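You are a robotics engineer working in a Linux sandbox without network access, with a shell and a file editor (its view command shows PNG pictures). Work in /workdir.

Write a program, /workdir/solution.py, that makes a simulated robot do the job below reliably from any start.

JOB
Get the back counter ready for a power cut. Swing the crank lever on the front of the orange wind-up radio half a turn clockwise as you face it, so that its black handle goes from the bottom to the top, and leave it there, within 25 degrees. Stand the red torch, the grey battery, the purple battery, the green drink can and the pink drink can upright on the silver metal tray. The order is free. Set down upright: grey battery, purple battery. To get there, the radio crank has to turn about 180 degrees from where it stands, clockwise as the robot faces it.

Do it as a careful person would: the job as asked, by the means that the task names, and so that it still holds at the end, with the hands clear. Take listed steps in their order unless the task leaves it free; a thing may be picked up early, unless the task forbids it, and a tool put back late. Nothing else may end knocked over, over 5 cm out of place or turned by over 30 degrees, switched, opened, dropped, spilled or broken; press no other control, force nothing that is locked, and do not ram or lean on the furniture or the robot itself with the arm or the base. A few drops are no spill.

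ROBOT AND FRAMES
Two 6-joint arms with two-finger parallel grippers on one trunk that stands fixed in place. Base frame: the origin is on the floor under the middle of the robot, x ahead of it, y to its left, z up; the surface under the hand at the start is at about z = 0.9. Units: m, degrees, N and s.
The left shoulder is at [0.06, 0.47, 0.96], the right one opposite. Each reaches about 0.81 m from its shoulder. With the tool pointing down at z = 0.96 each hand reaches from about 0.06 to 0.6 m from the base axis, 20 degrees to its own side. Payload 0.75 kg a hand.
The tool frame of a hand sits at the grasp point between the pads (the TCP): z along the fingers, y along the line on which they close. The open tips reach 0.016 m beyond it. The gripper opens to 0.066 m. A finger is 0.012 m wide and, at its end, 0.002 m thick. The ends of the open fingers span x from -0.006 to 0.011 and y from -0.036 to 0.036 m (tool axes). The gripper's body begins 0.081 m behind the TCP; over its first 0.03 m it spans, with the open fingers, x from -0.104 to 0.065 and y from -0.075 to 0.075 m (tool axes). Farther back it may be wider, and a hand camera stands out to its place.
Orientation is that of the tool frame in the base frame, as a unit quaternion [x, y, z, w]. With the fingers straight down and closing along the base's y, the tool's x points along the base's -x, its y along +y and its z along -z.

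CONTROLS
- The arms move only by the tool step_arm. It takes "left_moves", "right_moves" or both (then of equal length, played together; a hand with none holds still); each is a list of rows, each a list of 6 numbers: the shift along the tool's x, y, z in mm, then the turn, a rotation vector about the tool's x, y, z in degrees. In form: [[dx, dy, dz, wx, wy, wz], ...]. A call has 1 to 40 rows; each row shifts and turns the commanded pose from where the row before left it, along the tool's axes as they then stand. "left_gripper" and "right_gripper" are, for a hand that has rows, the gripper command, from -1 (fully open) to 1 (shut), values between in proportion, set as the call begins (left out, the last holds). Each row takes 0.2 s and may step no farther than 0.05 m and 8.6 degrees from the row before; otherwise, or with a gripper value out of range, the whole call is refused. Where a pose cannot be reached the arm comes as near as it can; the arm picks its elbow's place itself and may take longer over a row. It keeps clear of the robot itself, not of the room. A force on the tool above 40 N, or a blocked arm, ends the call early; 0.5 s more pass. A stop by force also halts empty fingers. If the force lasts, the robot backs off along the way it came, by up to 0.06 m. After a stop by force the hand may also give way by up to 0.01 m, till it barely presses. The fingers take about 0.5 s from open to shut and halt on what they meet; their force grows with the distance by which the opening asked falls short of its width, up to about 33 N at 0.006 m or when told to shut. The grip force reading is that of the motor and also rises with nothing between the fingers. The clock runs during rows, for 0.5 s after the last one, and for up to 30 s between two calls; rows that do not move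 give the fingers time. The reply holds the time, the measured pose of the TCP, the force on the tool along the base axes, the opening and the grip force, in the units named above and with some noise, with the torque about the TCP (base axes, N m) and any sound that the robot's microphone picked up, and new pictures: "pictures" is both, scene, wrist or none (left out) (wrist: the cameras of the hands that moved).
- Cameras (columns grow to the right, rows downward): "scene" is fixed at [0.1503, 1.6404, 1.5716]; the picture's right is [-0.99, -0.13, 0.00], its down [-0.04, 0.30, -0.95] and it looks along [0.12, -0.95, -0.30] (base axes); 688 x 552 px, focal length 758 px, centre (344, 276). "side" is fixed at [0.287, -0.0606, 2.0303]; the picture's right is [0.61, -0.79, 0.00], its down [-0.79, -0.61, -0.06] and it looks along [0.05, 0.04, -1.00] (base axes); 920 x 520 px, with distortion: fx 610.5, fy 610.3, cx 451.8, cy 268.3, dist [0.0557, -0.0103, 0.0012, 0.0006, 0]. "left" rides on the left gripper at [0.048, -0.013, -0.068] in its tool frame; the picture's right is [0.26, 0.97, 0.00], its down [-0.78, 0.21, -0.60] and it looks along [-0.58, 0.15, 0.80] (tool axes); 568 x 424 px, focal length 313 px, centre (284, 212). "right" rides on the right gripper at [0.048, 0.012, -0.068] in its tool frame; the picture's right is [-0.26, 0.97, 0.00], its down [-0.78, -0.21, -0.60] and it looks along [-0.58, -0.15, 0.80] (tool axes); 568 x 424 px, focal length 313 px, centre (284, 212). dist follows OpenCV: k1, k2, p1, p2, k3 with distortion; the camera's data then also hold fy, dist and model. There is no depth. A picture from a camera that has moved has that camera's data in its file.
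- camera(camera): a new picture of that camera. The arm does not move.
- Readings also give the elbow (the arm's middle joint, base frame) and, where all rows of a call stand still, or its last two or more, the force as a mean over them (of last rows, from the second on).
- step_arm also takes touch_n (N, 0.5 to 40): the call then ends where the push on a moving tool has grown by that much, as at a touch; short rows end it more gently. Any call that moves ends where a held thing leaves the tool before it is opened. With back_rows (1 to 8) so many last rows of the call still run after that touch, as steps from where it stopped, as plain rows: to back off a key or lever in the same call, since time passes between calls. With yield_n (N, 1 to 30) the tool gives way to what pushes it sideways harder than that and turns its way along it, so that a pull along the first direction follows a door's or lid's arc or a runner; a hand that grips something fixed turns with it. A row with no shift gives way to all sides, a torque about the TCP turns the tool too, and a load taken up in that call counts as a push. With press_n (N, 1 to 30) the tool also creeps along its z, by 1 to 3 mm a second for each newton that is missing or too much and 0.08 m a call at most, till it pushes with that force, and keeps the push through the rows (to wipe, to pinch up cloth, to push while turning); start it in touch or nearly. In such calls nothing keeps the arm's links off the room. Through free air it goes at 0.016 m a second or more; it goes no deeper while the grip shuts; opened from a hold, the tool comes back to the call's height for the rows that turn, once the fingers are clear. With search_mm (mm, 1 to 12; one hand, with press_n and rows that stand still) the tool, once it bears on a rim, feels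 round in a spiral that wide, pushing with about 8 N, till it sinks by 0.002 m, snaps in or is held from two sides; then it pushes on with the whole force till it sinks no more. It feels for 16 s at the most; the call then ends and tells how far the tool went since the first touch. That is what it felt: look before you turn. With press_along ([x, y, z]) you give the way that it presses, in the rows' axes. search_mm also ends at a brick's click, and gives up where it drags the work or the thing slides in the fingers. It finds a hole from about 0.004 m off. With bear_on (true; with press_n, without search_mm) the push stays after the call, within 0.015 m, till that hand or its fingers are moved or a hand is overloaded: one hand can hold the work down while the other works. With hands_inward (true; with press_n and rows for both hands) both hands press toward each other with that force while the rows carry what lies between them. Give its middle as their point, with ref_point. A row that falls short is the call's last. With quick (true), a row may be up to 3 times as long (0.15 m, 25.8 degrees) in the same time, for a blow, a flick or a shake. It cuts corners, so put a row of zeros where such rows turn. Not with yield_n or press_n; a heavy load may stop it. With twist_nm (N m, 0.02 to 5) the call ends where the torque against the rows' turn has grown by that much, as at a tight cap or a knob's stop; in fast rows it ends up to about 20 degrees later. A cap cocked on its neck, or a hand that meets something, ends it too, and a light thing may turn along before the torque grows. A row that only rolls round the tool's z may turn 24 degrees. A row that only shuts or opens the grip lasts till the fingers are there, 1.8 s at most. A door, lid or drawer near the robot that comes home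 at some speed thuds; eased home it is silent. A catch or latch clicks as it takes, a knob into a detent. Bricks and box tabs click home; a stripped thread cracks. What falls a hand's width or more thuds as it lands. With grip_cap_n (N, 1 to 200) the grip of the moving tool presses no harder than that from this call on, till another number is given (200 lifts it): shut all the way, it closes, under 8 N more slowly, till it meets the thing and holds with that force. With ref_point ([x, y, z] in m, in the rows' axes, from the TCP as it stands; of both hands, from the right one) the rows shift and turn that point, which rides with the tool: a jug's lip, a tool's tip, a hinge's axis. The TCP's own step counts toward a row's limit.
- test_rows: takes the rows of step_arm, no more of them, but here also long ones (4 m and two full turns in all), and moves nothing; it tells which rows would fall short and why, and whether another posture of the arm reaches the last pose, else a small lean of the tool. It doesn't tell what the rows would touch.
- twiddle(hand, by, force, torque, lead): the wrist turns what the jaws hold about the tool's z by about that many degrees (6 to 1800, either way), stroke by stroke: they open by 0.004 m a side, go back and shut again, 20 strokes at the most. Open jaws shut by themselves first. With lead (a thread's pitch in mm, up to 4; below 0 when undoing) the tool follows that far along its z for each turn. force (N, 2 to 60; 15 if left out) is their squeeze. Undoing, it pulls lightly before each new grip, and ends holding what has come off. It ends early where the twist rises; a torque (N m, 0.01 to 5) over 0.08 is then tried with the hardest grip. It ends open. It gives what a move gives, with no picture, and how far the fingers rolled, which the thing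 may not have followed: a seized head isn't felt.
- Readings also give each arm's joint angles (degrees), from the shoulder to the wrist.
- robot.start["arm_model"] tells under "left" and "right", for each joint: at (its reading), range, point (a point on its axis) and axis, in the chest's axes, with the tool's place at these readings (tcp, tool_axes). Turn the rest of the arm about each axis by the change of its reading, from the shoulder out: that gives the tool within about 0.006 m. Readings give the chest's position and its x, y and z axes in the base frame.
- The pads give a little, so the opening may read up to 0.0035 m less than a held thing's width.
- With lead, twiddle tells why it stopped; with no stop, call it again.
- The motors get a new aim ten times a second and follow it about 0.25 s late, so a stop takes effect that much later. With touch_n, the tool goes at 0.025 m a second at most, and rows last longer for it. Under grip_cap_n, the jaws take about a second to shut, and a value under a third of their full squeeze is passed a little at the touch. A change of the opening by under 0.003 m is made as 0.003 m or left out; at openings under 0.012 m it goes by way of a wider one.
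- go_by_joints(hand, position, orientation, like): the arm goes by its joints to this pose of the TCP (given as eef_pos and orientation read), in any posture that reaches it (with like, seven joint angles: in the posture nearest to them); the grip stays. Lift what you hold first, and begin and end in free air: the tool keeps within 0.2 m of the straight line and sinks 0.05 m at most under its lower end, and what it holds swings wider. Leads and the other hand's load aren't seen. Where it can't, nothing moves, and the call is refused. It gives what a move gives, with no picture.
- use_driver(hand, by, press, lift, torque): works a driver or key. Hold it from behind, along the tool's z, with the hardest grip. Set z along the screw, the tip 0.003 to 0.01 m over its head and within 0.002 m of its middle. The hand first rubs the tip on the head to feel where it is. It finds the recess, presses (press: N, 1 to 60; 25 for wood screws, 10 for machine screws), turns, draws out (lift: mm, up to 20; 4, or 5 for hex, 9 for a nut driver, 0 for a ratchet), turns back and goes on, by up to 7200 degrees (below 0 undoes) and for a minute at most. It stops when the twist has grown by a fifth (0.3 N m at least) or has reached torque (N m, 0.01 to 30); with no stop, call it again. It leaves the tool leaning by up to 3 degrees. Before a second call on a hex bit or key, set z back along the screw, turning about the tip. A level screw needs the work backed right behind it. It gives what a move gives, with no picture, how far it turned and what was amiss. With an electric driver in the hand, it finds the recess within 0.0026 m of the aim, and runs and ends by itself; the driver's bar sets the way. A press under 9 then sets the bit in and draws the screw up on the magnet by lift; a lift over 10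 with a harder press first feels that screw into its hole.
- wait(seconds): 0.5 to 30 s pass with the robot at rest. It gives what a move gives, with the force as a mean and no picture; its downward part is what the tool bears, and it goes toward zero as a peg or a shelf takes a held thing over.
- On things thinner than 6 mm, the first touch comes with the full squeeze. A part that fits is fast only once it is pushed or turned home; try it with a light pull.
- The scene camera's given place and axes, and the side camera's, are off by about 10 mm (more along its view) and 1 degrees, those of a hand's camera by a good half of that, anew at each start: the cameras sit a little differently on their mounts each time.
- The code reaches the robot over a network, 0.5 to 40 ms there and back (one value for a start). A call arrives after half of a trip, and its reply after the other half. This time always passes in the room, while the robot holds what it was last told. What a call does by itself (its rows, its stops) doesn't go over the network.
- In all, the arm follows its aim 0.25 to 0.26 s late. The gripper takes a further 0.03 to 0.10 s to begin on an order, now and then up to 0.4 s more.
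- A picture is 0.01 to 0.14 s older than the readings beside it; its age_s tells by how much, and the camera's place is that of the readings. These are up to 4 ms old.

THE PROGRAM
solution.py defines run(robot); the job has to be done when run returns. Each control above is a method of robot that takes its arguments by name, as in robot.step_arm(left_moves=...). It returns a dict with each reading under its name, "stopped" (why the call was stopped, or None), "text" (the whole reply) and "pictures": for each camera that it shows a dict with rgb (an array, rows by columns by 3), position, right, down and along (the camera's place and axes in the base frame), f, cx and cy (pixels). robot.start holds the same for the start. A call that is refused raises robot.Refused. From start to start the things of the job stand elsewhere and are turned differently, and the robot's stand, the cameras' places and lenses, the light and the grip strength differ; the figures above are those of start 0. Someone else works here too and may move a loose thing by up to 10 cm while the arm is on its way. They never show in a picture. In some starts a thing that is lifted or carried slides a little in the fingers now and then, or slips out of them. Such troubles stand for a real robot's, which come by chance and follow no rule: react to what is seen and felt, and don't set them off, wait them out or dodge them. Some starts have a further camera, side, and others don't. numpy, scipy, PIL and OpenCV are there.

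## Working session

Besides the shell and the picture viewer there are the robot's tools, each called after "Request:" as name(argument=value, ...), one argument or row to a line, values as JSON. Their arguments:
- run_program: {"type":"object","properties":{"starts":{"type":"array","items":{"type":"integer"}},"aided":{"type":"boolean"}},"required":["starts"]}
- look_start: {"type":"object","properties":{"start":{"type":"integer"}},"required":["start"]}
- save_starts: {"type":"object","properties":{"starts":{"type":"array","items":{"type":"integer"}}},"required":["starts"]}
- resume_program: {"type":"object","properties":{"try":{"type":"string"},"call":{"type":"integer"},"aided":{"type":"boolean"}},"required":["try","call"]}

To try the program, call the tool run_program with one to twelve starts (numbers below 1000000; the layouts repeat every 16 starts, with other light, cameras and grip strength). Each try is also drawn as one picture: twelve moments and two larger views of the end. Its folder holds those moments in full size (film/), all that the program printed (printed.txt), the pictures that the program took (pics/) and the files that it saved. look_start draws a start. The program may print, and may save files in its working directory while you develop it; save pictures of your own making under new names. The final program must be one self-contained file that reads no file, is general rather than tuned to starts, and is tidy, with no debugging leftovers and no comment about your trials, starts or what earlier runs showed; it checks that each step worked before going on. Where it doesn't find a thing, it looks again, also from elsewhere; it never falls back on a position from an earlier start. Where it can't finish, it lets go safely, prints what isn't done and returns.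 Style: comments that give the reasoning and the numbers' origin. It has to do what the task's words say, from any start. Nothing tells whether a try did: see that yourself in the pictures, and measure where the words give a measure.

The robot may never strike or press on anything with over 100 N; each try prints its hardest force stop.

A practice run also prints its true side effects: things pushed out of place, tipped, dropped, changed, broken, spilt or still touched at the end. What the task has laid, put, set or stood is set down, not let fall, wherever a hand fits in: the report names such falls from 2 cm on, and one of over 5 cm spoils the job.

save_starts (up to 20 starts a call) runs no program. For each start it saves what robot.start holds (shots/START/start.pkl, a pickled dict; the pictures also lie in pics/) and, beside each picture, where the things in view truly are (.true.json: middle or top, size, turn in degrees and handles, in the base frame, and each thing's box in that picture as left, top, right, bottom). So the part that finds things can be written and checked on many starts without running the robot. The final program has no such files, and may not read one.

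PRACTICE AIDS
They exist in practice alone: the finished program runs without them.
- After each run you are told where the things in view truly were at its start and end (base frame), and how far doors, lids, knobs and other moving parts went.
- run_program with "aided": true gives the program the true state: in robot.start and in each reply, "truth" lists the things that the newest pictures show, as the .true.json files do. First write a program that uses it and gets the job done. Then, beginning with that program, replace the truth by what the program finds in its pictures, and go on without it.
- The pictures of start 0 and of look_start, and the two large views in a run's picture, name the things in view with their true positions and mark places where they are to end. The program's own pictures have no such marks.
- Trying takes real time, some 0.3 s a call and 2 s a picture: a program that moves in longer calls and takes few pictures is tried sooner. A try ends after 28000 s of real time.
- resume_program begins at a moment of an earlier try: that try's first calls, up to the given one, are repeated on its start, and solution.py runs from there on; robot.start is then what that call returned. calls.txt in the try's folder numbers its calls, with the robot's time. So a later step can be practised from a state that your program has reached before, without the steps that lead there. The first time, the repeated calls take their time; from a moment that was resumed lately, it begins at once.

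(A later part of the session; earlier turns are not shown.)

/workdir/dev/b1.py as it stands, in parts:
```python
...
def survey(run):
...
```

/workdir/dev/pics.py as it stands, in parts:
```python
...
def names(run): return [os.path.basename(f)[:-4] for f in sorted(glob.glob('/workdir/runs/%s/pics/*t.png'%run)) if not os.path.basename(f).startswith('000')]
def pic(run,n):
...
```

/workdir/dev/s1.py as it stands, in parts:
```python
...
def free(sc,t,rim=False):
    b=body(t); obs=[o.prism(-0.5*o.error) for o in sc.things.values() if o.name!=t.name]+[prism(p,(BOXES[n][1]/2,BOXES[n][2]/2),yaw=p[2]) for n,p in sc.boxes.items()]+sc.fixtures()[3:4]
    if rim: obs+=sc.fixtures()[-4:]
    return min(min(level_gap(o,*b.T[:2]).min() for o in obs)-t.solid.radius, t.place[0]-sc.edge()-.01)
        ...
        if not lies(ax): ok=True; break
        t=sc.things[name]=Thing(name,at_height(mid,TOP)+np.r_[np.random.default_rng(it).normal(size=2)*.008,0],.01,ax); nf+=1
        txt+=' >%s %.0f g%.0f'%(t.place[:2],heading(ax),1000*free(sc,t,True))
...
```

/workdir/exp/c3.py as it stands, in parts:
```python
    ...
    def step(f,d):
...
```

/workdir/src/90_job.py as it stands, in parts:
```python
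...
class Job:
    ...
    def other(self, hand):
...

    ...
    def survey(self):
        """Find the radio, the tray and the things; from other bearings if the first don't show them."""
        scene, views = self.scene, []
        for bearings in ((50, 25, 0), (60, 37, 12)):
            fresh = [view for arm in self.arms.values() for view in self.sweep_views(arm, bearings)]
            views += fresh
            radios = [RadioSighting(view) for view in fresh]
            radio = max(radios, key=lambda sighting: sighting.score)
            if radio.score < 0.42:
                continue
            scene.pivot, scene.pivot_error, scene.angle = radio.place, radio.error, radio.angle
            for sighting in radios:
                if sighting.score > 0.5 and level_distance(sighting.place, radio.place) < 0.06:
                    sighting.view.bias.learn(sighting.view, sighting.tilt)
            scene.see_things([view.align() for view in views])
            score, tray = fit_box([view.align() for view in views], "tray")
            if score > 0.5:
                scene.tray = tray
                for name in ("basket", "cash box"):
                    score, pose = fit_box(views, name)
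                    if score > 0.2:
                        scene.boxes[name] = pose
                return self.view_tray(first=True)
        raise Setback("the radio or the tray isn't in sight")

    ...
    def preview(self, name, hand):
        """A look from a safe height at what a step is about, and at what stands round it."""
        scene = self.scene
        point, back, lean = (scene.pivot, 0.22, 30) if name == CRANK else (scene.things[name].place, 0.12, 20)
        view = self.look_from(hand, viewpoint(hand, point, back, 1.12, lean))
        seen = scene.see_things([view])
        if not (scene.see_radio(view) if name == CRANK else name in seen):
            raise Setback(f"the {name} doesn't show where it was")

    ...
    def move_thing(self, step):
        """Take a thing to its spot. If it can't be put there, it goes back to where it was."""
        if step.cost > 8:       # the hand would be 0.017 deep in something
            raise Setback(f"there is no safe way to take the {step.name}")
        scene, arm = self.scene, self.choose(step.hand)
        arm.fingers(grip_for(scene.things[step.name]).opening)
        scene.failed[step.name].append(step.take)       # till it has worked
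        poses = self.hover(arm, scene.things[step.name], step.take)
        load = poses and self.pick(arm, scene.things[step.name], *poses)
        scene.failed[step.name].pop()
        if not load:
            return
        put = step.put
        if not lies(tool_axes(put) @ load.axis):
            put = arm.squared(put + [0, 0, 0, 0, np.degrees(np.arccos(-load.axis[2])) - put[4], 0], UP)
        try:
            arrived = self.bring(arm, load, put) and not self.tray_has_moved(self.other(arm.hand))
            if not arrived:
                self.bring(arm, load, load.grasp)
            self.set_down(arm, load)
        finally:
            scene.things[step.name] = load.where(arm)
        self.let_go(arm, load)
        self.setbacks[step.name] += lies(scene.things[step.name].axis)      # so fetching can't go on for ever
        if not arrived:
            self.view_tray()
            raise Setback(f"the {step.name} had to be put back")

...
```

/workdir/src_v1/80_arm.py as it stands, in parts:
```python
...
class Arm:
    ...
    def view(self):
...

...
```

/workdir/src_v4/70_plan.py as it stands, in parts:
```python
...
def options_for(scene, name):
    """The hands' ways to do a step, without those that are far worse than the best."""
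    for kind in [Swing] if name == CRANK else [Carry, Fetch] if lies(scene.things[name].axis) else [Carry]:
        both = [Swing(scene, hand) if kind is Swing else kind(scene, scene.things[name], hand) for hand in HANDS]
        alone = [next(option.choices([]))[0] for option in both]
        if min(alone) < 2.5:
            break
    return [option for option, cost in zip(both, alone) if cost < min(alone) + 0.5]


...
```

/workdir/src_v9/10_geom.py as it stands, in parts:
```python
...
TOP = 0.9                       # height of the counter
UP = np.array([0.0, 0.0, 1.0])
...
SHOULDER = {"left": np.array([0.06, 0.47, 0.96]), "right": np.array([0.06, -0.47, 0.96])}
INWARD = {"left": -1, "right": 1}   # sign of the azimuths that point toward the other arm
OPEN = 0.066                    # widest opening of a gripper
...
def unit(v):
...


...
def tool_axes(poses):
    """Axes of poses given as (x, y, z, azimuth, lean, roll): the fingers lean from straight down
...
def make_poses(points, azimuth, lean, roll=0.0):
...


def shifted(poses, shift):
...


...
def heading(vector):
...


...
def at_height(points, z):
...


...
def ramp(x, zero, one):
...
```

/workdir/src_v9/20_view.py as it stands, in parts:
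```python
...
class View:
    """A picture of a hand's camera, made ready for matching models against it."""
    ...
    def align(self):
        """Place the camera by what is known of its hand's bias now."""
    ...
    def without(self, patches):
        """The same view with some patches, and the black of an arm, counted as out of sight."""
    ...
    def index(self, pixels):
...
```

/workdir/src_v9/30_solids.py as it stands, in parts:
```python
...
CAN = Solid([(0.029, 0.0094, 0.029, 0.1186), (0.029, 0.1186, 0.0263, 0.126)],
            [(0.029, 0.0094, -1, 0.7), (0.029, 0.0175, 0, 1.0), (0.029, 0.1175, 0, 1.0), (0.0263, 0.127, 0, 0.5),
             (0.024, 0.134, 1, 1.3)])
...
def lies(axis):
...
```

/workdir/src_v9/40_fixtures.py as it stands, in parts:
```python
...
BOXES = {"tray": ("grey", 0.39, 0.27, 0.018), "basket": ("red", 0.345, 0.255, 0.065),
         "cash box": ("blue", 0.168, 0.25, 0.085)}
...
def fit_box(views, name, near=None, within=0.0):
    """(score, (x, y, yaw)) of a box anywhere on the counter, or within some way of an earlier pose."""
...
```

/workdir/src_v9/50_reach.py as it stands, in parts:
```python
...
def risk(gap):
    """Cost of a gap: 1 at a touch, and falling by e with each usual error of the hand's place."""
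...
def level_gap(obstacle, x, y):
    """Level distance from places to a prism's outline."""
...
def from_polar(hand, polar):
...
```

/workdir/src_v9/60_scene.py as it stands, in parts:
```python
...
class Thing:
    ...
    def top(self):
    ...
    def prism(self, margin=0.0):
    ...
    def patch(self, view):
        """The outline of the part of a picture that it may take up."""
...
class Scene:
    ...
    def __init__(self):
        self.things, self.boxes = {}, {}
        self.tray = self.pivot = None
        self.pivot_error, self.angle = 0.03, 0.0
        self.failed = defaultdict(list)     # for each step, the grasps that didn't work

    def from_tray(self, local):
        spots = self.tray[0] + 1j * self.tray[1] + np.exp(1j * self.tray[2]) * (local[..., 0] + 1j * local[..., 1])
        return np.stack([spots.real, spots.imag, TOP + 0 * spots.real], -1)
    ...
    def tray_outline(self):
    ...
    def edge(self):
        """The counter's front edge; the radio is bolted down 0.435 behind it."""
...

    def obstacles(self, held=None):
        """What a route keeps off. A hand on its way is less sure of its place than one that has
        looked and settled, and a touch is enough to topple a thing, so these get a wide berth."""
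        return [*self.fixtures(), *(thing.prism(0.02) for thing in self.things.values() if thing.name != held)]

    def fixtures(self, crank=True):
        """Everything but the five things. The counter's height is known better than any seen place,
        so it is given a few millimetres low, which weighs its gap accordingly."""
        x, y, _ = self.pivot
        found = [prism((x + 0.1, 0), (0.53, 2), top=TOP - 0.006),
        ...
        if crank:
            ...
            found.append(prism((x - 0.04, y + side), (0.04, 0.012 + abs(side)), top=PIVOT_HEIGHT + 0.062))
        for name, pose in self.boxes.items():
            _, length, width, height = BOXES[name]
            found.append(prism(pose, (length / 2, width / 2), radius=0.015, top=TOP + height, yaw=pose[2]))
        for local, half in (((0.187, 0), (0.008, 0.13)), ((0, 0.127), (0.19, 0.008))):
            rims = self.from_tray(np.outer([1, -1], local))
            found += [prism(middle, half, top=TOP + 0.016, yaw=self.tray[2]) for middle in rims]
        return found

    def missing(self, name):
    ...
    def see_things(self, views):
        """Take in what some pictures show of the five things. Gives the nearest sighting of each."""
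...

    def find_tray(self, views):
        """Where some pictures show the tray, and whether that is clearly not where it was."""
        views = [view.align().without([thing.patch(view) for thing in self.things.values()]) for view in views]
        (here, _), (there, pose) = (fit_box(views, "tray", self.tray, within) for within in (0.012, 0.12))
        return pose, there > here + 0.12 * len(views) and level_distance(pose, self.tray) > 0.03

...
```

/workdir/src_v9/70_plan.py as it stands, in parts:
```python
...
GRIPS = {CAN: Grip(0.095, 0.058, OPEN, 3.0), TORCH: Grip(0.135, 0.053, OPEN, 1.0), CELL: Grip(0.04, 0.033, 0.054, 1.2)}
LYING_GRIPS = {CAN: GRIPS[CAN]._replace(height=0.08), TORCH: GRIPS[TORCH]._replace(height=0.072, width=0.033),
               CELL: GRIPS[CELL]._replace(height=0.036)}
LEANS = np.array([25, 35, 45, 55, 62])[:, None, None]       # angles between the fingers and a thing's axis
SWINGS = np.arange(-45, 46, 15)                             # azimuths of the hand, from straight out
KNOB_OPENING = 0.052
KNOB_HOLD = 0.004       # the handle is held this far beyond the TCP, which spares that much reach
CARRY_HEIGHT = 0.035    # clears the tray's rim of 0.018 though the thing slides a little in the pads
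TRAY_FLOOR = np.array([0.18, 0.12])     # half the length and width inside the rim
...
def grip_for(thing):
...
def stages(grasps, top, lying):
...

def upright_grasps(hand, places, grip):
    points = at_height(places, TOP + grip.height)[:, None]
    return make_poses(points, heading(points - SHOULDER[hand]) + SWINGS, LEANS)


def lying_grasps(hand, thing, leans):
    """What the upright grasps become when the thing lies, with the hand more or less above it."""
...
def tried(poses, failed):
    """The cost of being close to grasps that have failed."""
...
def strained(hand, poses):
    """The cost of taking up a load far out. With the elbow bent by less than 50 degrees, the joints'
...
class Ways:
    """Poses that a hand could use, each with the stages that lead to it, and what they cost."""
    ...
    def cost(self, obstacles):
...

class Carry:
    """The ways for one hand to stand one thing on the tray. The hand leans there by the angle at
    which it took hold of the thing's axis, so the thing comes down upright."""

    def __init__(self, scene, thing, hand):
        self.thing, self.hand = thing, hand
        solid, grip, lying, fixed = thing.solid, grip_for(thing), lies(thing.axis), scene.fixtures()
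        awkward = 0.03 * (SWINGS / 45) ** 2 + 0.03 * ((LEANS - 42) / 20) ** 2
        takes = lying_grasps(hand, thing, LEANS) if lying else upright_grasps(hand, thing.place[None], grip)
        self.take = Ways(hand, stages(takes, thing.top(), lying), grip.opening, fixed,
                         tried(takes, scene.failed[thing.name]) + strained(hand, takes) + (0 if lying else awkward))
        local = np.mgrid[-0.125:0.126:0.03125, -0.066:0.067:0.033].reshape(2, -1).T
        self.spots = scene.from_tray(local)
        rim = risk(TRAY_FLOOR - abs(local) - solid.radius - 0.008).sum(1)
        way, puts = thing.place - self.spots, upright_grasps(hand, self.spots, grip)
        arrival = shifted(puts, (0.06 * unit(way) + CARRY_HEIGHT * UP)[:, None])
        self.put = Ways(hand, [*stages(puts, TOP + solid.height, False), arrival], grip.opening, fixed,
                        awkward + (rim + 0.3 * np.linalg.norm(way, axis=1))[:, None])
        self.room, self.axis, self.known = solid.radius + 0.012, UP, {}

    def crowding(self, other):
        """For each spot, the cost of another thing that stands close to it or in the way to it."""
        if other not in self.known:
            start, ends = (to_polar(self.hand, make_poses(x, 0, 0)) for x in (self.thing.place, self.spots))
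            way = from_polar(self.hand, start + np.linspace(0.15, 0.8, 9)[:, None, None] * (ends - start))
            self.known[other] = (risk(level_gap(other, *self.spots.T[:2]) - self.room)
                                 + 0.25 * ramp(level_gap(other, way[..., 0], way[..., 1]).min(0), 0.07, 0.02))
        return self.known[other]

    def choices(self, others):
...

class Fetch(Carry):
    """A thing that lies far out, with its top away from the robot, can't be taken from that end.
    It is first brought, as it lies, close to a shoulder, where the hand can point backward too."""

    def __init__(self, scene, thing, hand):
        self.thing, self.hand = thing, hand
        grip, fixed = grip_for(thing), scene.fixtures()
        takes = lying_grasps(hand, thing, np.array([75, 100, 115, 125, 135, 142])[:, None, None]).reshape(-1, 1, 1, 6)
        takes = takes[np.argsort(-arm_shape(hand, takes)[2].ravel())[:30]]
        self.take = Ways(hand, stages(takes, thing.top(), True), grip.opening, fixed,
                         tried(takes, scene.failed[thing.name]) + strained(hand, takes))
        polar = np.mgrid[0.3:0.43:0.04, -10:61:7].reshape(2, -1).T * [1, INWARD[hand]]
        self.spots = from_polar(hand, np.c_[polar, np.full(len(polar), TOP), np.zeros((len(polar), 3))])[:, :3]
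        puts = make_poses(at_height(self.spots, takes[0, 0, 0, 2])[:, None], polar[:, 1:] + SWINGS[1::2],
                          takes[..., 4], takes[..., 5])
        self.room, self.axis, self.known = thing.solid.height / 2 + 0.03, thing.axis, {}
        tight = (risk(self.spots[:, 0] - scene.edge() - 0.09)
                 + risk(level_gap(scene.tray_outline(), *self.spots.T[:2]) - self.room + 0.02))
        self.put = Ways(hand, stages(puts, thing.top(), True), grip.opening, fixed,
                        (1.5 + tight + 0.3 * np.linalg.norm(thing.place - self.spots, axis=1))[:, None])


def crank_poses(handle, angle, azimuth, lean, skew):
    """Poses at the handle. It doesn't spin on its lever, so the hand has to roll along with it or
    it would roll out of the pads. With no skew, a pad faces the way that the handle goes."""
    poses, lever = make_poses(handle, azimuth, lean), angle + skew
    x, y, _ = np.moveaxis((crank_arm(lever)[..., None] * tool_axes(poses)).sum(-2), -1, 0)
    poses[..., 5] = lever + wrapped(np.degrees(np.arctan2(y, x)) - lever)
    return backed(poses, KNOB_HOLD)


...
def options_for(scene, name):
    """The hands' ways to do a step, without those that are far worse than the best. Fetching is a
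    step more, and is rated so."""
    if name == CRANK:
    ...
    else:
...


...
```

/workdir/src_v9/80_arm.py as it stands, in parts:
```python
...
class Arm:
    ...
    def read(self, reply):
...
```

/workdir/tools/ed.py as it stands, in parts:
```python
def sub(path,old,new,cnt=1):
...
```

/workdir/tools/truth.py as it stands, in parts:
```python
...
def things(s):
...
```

View /workdir/view/a.png

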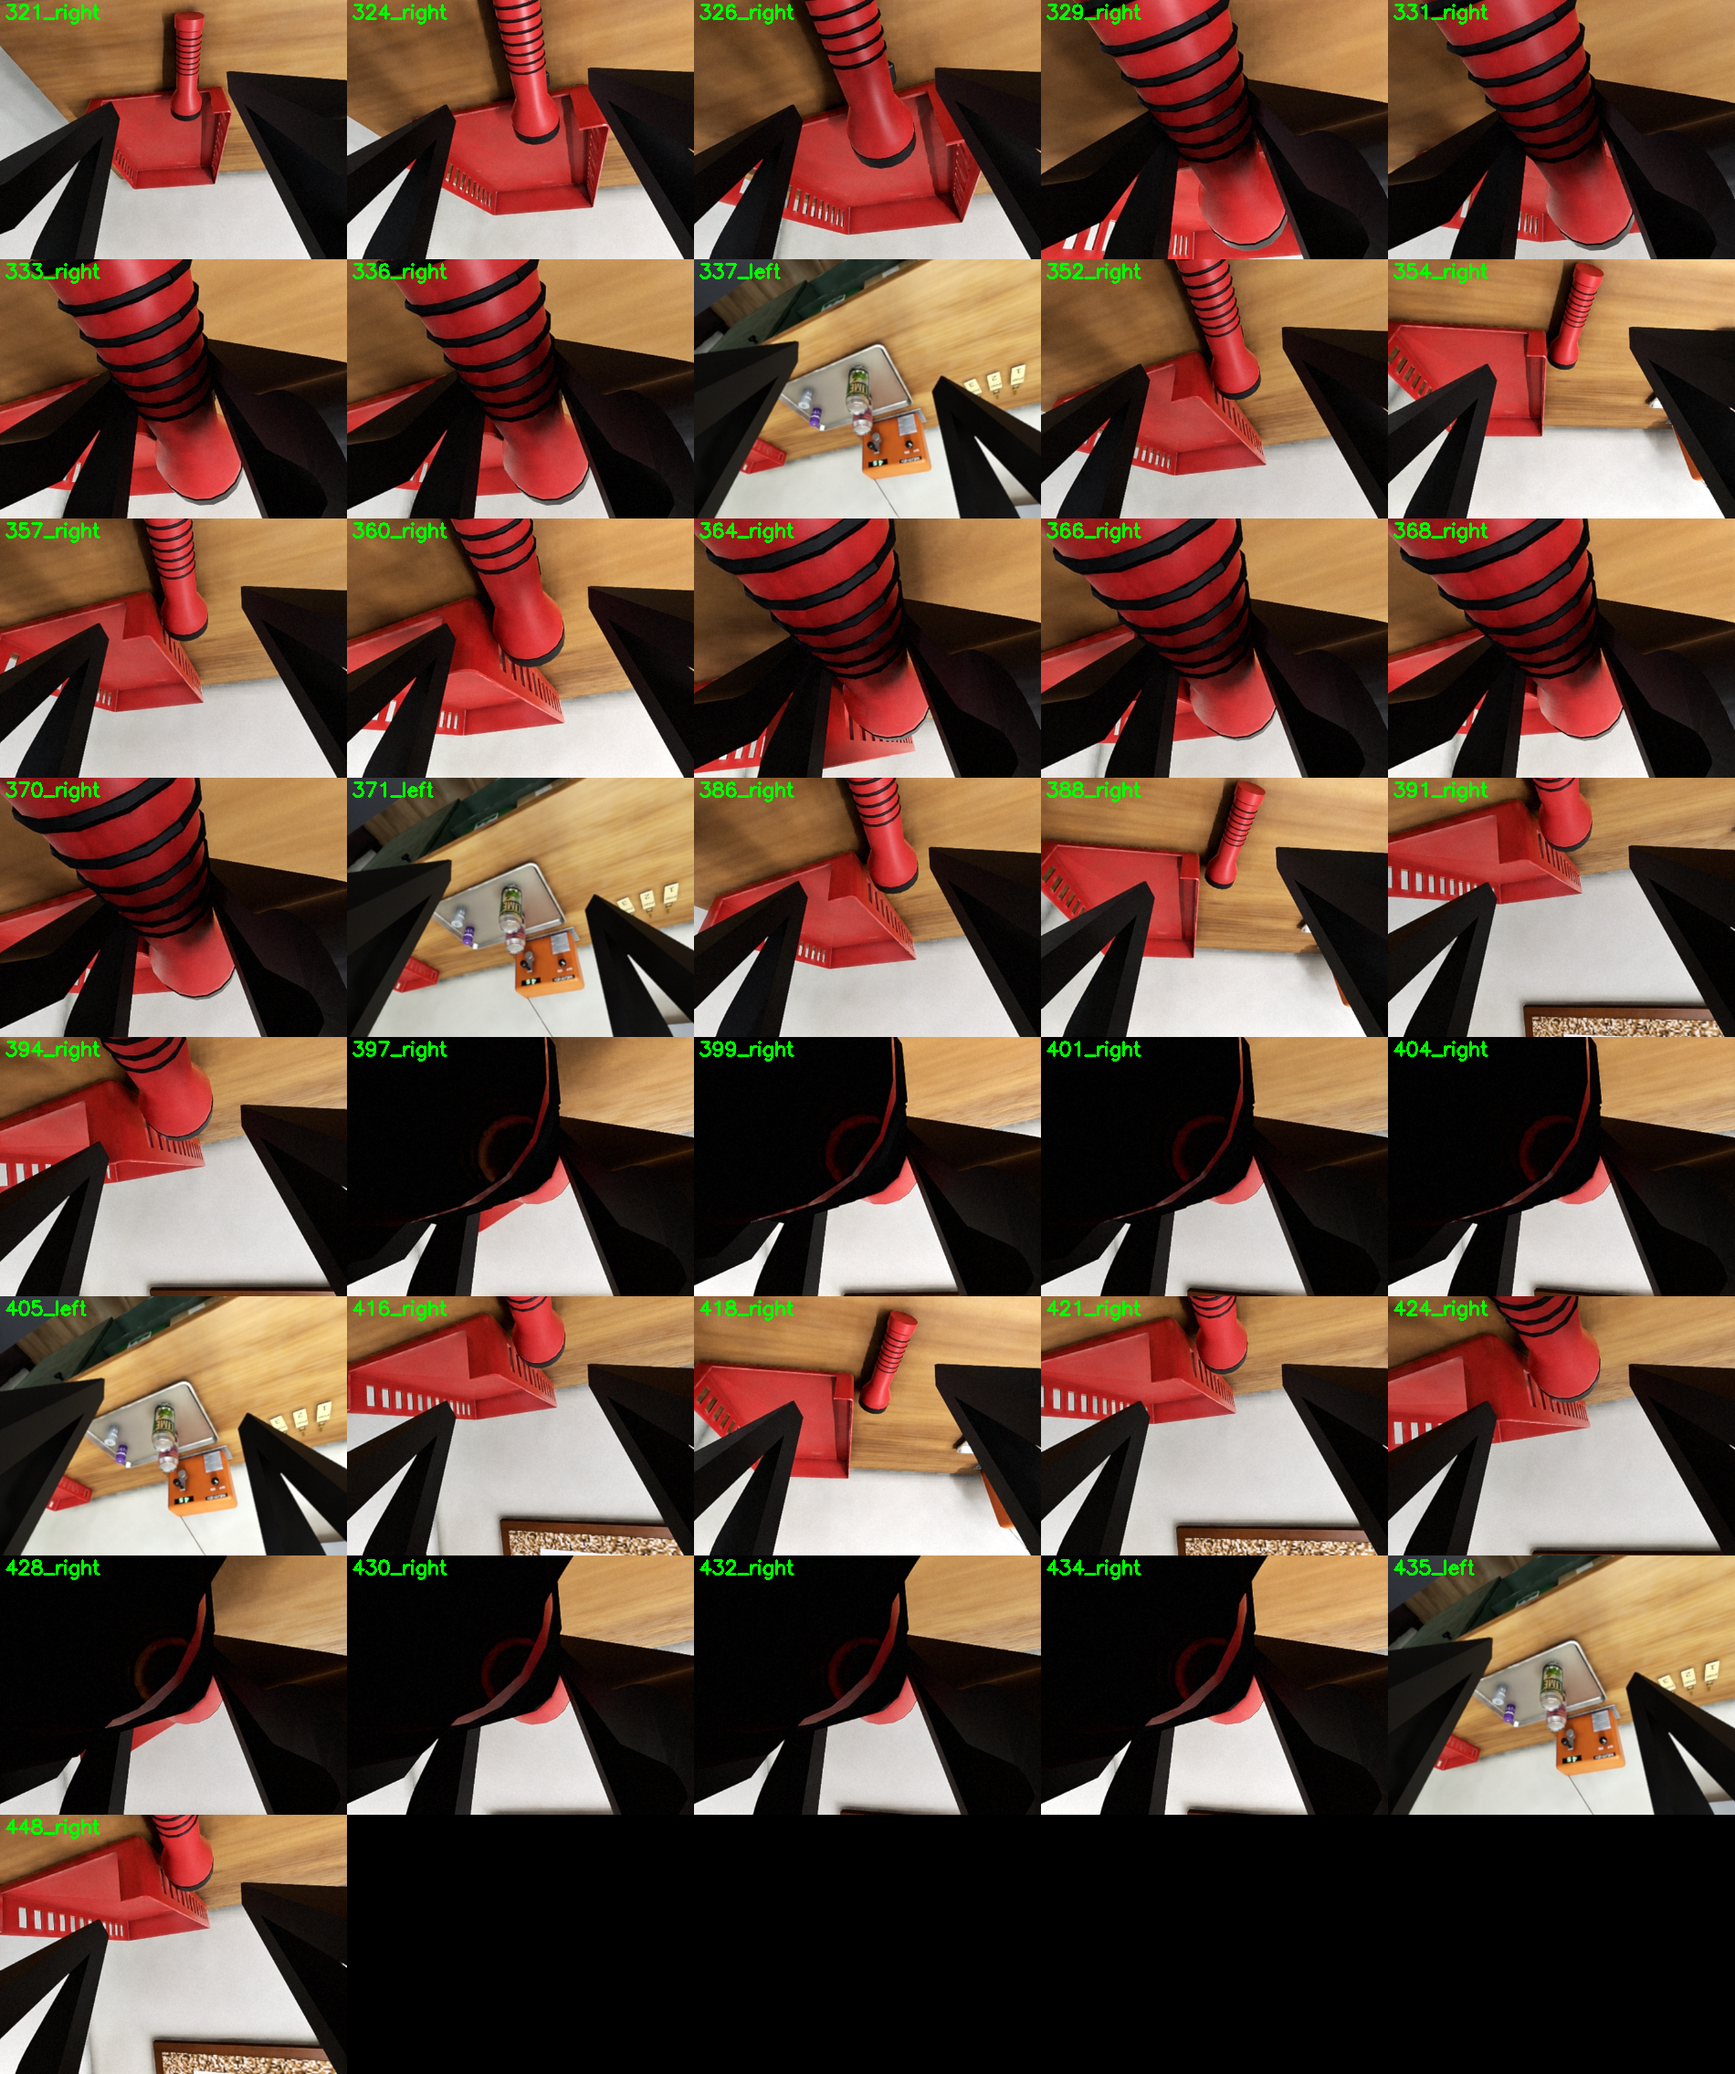

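```bash
cd /workdir && export OMP_NUM_THREADS=1 OPENBLAS_NUM_THREADS=1 && cat tools/ed.py && PYTHONPATH=tools python - <<'EOF'
from ed import *
P='src/70_plan.py'
sub(P,'''SWINGS = np.arange(-45, 46, 15)                             # azimuths of the hand, from straight out
''','''SWINGS = np.arange(-45, 46, 15)                             # azimuths of the hand, from straight out
WIDE_SWINGS = np.arange(-90, 91, 15)                        # a thing may be hemmed in where it is found
''')
sub(P,"GRIPS[CAN]._replace(height=0.08)","GRIPS[CAN]._replace(height=0.072)")
sub(P,'''def upright_grasps(hand, places, grip):
    points = at_height(places, TOP + grip.height)[:, None]
    return make_poses(points, heading(points - SHOULDER[hand]) + SWINGS, LEANS)
''','''def upright_grasps(hand, places, grip, swings):
    """Grasps by lean, place and swing, and a small cost for the less natural ones."""
    points = at_height(places, TOP + grip.height)[:, None]
    return (make_poses(points, heading(points - SHOULDER[hand]) + swings, LEANS),
            0.03 * (swings / 45) ** 2 + 0.2 * ramp(abs(swings), 45, 90) + 0.03 * ((LEANS - 42) / 20) ** 2)
''')
s=open(P).read()
a=s.index('class Carry:'); b=s.index('    def crowding(self, other):')
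s=s[:a]+'''class Carry:
    """The ways for one hand to stand one thing on the tray. The hand leans there by the angle at
    which it took hold of the thing's axis, so the thing comes down upright."""

    def __init__(self, scene, thing, hand):
        self.scene, self.thing, self.hand, self.grip, self.known = scene, thing, hand, grip_for(thing), {}
        self.lay_out()

    def ways(self, stages, extra):
        return Ways(self.hand, stages, self.grip.opening, self.scene.fixtures(), extra)

    def ways_to_take(self, grasps, awkward=0.0):
        return self.ways(stages(grasps, self.thing.top(), lies(self.thing.axis)),
                         awkward + tried(grasps, self.scene.failed[self.thing.name]) + strained(self.hand, grasps))

    def lay_out(self):
        """Work out the ways to take it, the spots, the ways to put it there and the room that it needs."""
        thing, hand, solid = self.thing, self.hand, self.thing.solid
        self.take = (self.ways_to_take(lying_grasps(hand, thing, LEANS)) if lies(thing.axis) else
                     self.ways_to_take(*upright_grasps(hand, thing.place[None], self.grip, WIDE_SWINGS)))
        local = np.mgrid[-0.125:0.126:0.03125, -0.066:0.067:0.033].reshape(2, -1).T
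        self.spots, self.room, self.axis = self.scene.from_tray(local), solid.radius + 0.012, UP
        rim = risk(TRAY_FLOOR - abs(local) - solid.radius - 0.008).sum(1)
        way, (puts, awkward) = thing.place - self.spots, upright_grasps(hand, self.spots, self.grip, SWINGS)
        arrival = shifted(puts, (0.06 * unit(way) + CARRY_HEIGHT * UP)[:, None])
        self.put = self.ways([*stages(puts, TOP + solid.height, False), arrival],
                             awkward + (rim + 0.3 * np.linalg.norm(way, axis=1))[:, None])

'''+s[b:]
a=s.index('class Fetch(Carry):'); b=s.index('def crank_poses(')
s=s[:a]+'''class Fetch(Carry):
    """A thing that lies far out with its top away from the robot, or close to something, can't be
    taken from that end. It is first laid down again, nearer to a shoulder and turned, in such a way
    that all of it rests on the bare counter and that the grasp for standing it up is then free."""

    def lay_out(self):
        scene, thing, hand, solid = self.scene, self.thing, self.hand, self.thing.solid
        takes = lying_grasps(hand, thing, np.array([60, 75, 90, 105, 120, 132, 142])[:, None, None]).reshape(-1, 6)
        others = [other.prism() for other in scene.things.values() if other is not thing]
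        takes = takes[np.argsort(self.ways_to_take(takes).cost(others))[:16], None, None]
        self.take = self.ways_to_take(takes)
        polar = np.mgrid[0.3:0.47:0.04, -10:61:7].reshape(2, -1).T * [1, INWARD[hand]]
        self.spots = from_polar(hand, np.c_[polar, np.full(len(polar), TOP), np.zeros((len(polar), 3))])[:, :3]
        self.room, self.axis = solid.height / 2 + 0.03, thing.axis
        puts = make_poses(at_height(self.spots, takes[0, 0, 0, 2])[:, None], polar[:, 1:] + WIDE_SWINGS[::2],
                          takes[..., 4], takes[..., 5])
        again = make_poses(puts[..., :3], puts[..., 3] - takes[..., 3] + heading(thing.axis), 55 - 90)
        along = unit(tool_axes(again)[..., 0] * [1, 1, 0]) * (solid.height - solid.radius) / 2
        x, y, _ = np.moveaxis(puts[..., :3] + [along, 0 * along, -along], -1, 0)
        tight = risk(puts[..., 0] - scene.edge() - 0.09) + sum(
            risk(level_gap(outline, x, y).min(0) - solid.radius - 0.01)
            for outline in [scene.tray_outline(), *scene.box_prisms()])
        # It is a step more, and less worth it each time that it hasn't helped.
        detour = 1.5 + scene.fetches[thing.name] + 0.3 * np.linalg.norm(thing.place - self.spots, axis=1)[:, None]
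        self.put = self.ways(stages(puts, thing.top(), True) + stages(again, thing.top(), True),
                             detour + tight + strained(hand, again) + 0.001 * abs(puts - takes)[..., 3])


'''+s[b:]
s=s.replace('''    """The hands' ways to do a step, without those that are far worse than the best. Fetching is a
    step more, and is rated so."""''','''    """The hands' ways to do a step, without those that are far worse than the best."""''')
open(P,'w').write(s)
P='src/60_scene.py'
sub(P,'''that didn't work

''','''that didn't work
        self.fetches = Counter()            # for each thing, how often it was laid down again

''')
sub(P,'''        for name, pose in self.boxes.items():
            _, length, width, height = BOXES[name]
            found.append(prism(pose, (length / 2, width / 2), radius=0.015, top=TOP + height, yaw=pose[2]))
''','')
sub(P,'''yaw=self.tray[2]) for middle in rims]
        return found
''','''yaw=self.tray[2]) for middle in rims]
        return found + self.box_prisms()
''')
sub(P,'''    def obstacles(self, held=None):''','''    def box_prisms(self):
        return [prism(pose, np.array(BOXES[name][1:3]) / 2, radius=0.008, top=TOP + BOXES[name][3], yaw=pose[2])
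                for name, pose in self.boxes.items()]

    def obstacles(self, held=None):''')
sub(P,'''    def find_tray(self, views):
        """Where some pictures show the tray, and whether that is clearly not where it was."""
        views = [view.align().without([thing.patch(view) for thing in self.things.values()]) for view in views]
''','''    def without_things(self, views):
        return [view.align().without([thing.patch(view) for thing in self.things.values()]) for view in views]

    def see_boxes(self, views):
        """Find the boxes, or correct their places: from high up these can be 0.02 off, which is the
        whole gap between a box and a thing that stands beside it."""
        views = self.without_things(views)
        for name in ("basket", "cash box"):
            score, pose = fit_box(views, name, self.boxes.get(name), 0.03)
            if score > 0.2:
                self.boxes[name] = pose

    def find_tray(self, views):
        """Where some pictures show the tray, and whether that is clearly not where it was."""
        views = self.without_things(views)
''')
P='src/90_job.py'
sub(P,'''                for name in ("basket", "cash box"):
                    score, pose = fit_box(views, name)
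                    if score > 0.2:
                        scene.boxes[name] = pose
''','''                scene.see_boxes(views)
''')
sub(P,'''        seen = scene.see_things([view])
        if not (scene''','''        seen = scene.see_things([view])
        scene.see_boxes([view])
        if not (scene''')
sub(P,'''        self.setbacks[step.name] += lies(scene.things[step.name].axis)      # so fetching can't go on for ever
''','''        scene.fetches[step.name] += lies(scene.things[step.name].axis)
''')
P='dev/s1.py'
sub(P,"ax); nf+=1","ax); nf+=1; sc.fetches[name]+=1")
sub(P,"if rim: obs+=sc.fixtures()[-4:]","if rim: obs+=sc.fixtures()[-6:-2]")
EOF
cat > dev/b3.py <<'EOF'
"true basket places per layout, from survey + close refits"
from b1 import *
import time
out={}
for run in sys.argv[2:]:
    scene,views,B=survey(run); old={n:fit_box(views,n) for n in ('basket','cash box')}
    scene.see_boxes(views); first=dict(scene.boxes); tr=[]
    for n in names(run)[6:]:
        h,p,pose=pic(run,n)
        if not 1.105<pose[0][2]<1.135: continue
        v=View(p,pose,OPEN,B[h]); scene.see_things([v]); b=dict(scene.boxes); scene.see_boxes([v])
        tr+=['%s%s'%(k[0],((scene.boxes[k]-np.r_[scene.pivot[:2],0])*[1000,1000,57]).round()) for k in scene.boxes if scene.boxes[k] is not b.get(k)]
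    f=lambda p:((p-np.r_[scene.pivot[:2],0])*[1000,1000,57]).round()
    print(run,scene.pivot[:2],'old',['%.2f %s'%(q,f(p)) for q,p in old.values() if p is not None],'new',[str(f(p)) for p in first.values()],' '.join(tr),flush=True)
    out[int(run.split('start')[1])%16]=scene.boxes
pickle.dump(out,open(sys.argv[1],'wb'))
EOF
cd dev; (timeout 550 python b3.py bx_a.pkl 034_start14{4,5,6,7,8,9} 032_start12{4,5} > a.txt & timeout 550 python b3.py bx_b.pkl 034_start15{0,1,2,3,4,5} 032_start12{6,7} > b.txt; wait; cat a.txt b.txt)
```

```text
def sub(path,old,new,cnt=1):
    path='/workdir/'+path; s=open(path).read(); assert old in s,(path,old[:70]); open(path,'w').write(s.replace(old,new,cnt))
def between(path,a,b,new):
    path='/workdir/'+path; s=open(path).read(); i=s.index(a); j=s.index(b,i+1) if b else len(s); open(path,'w').write(s[:i]+new+s[j:])
034_start144 [0.689 0.1  ] old ['1.66 [ -99. -659.   -0.]', '0.65 [ 10. 796.   0.]'] new ['[ -99. -659.   -0.]', '[-91. 715.  88.]'] b[ -97. -658.   -0.]
034_start145 [ 0.748 -0.168] old ['0.79 [-117. -646.   -1.]', '0.95 [-32. 800.   5.]'] new ['[-116. -646.   -1.]', '[-31. 800.   5.]'] b[ -90. -648.    3.]
034_start146 [ 0.744 -0.162] old ['0.84 [-127. -655.   -3.]', '1.28 [-12. 772.  -2.]'] new ['[-124. -655.   -6.]', '[-11. 771.  -2.]'] b[-118. -650.   -2.] b[-142. -644.   -2.] b[-117. -647.   -1.] b[-121. -646.   -2.]
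034_start147 [0.698 0.093] old ['1.98 [-103. -634.    2.]', '0.42 [-27. 799.   1.]'] new ['[-103. -634.    2.]', '[-94. 728.   1.]'] b[-139. -631.   -0.] b[-141. -643.   -0.] b[-113. -642.    2.]
034_start148 [0.699 0.138] old ['1.90 [-105. -636.    0.]', '0.45 [ 21. 793.  16.]'] new ['[-106. -635.    1.]', '[-103.  731.   94.]'] c[-111.  741.   92.]
034_start149 [ 0.706 -0.117] old ['1.20 [-113. -641.    0.]', '0.53 [-39. 792.  -5.]'] new ['[-113. -641.   -0.]', '[-40. 789.  -4.]'] b[-112. -642.    1.] b[-108. -637.    1.]
032_start124 [0.703 0.146] old ['2.03 [-118. -616.    4.]', '0.34 [-65. 871. 154.]'] new ['[-111. -617.    4.]', '[-69. 864. 152.]'] b[-101. -610.    7.]
032_start125 [0.748 0.094] old ['1.52 [-106. -654.   -0.]', '0.52 [ 32. 798.   2.]'] new ['[-100. -654.   -0.]', '[ 28. 797.   6.]'] c[ -9. 799.   7.]
034_start150 [0.71  0.081] old ['1.29 [-126. -644.   -0.]', '0.50 [-50. 765.  32.]'] new ['[-121. -645.   -1.]', '[  7. 816.  18.]'] b[-122. -659.   -3.]
034_start151 [0.746 0.125] old ['1.91 [-108. -621.    0.]', '0.45 [-12. 826.  60.]'] new ['[-109. -620.   -0.]', '[-67. 763. 159.]'] b[ -88. -660.    2.] b[ -90. -656.    2.] b[ -88. -657.    1.] b[-121. -621.    2.] b[-109. -630.    2.] b[-109. -631.    1.] b[-109. -636.    1.]
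034_start152 [0.739 0.143] old ['1.78 [-101. -608.    6.]', '0.25 [-124.  849.   62.]'] new ['[-102. -607.    5.]', '[-116.  867.   65.]'] b[ -90. -635.    4.] b[-104. -620.    4.]
034_start153 [0.696 0.039] old ['1.76 [ -91. -618.    4.]', '0.60 [-55. 797.   7.]'] new ['[ -91. -619.    3.]', '[-53. 793.  10.]'] b[ -93. -630.    3.]
034_start154 [0.696 0.09 ] old ['1.83 [-108. -622.    2.]', '0.76 [-19. 796.   7.]'] new ['[-108. -625.    1.]', '[-16. 794.   5.]'] b[-104. -635.    1.] b[-120. -635.    2.] b[-143. -628.    0.] b[-122. -636.    2.] b[-118. -635.    3.] b[-141. -628.    1.] b[-122. -636.    1.] b[-103. -632.    1.] b[-119. -635.    3.] b[-139. -628.    1.] b[-124. -636.    2.] b[-119. -636.    3.] b[-137. -628.    0.] b[-122. -636.    1.] b[-117. -635.    4.] b[-134. -628.   -1.] b[-118. -636.    3.] b[-117. -635.    4.]
034_start155 [ 0.747 -0.052] old ['0.71 [-108. -661.    0.]', '0.78 [ 22. 769.  91.]'] new ['[-109. -661.   -1.]', '[ 22. 764.  92.]'] b[-115. -657.   -1.]
032_start126 [0.699 0.14 ] old ['1.95 [-101. -631.    1.]', '0.32 [-100.  732.   68.]'] new ['[-101. -630.    2.]', '[-103.  725.   67.]'] b[-100. -635.   -0.] b[-103. -636.    1.] b[-112. -638.    1.] b[-121. -641.    1.] b[-107. -643.    2.]
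032_start127 [ 0.75  -0.176] old ['0.85 [-118. -637.   -2.]', '1.06 [ -7. 804.  -1.]'] new ['[-118. -637.   -2.]', '[-11. 796.   5.]'] 
```

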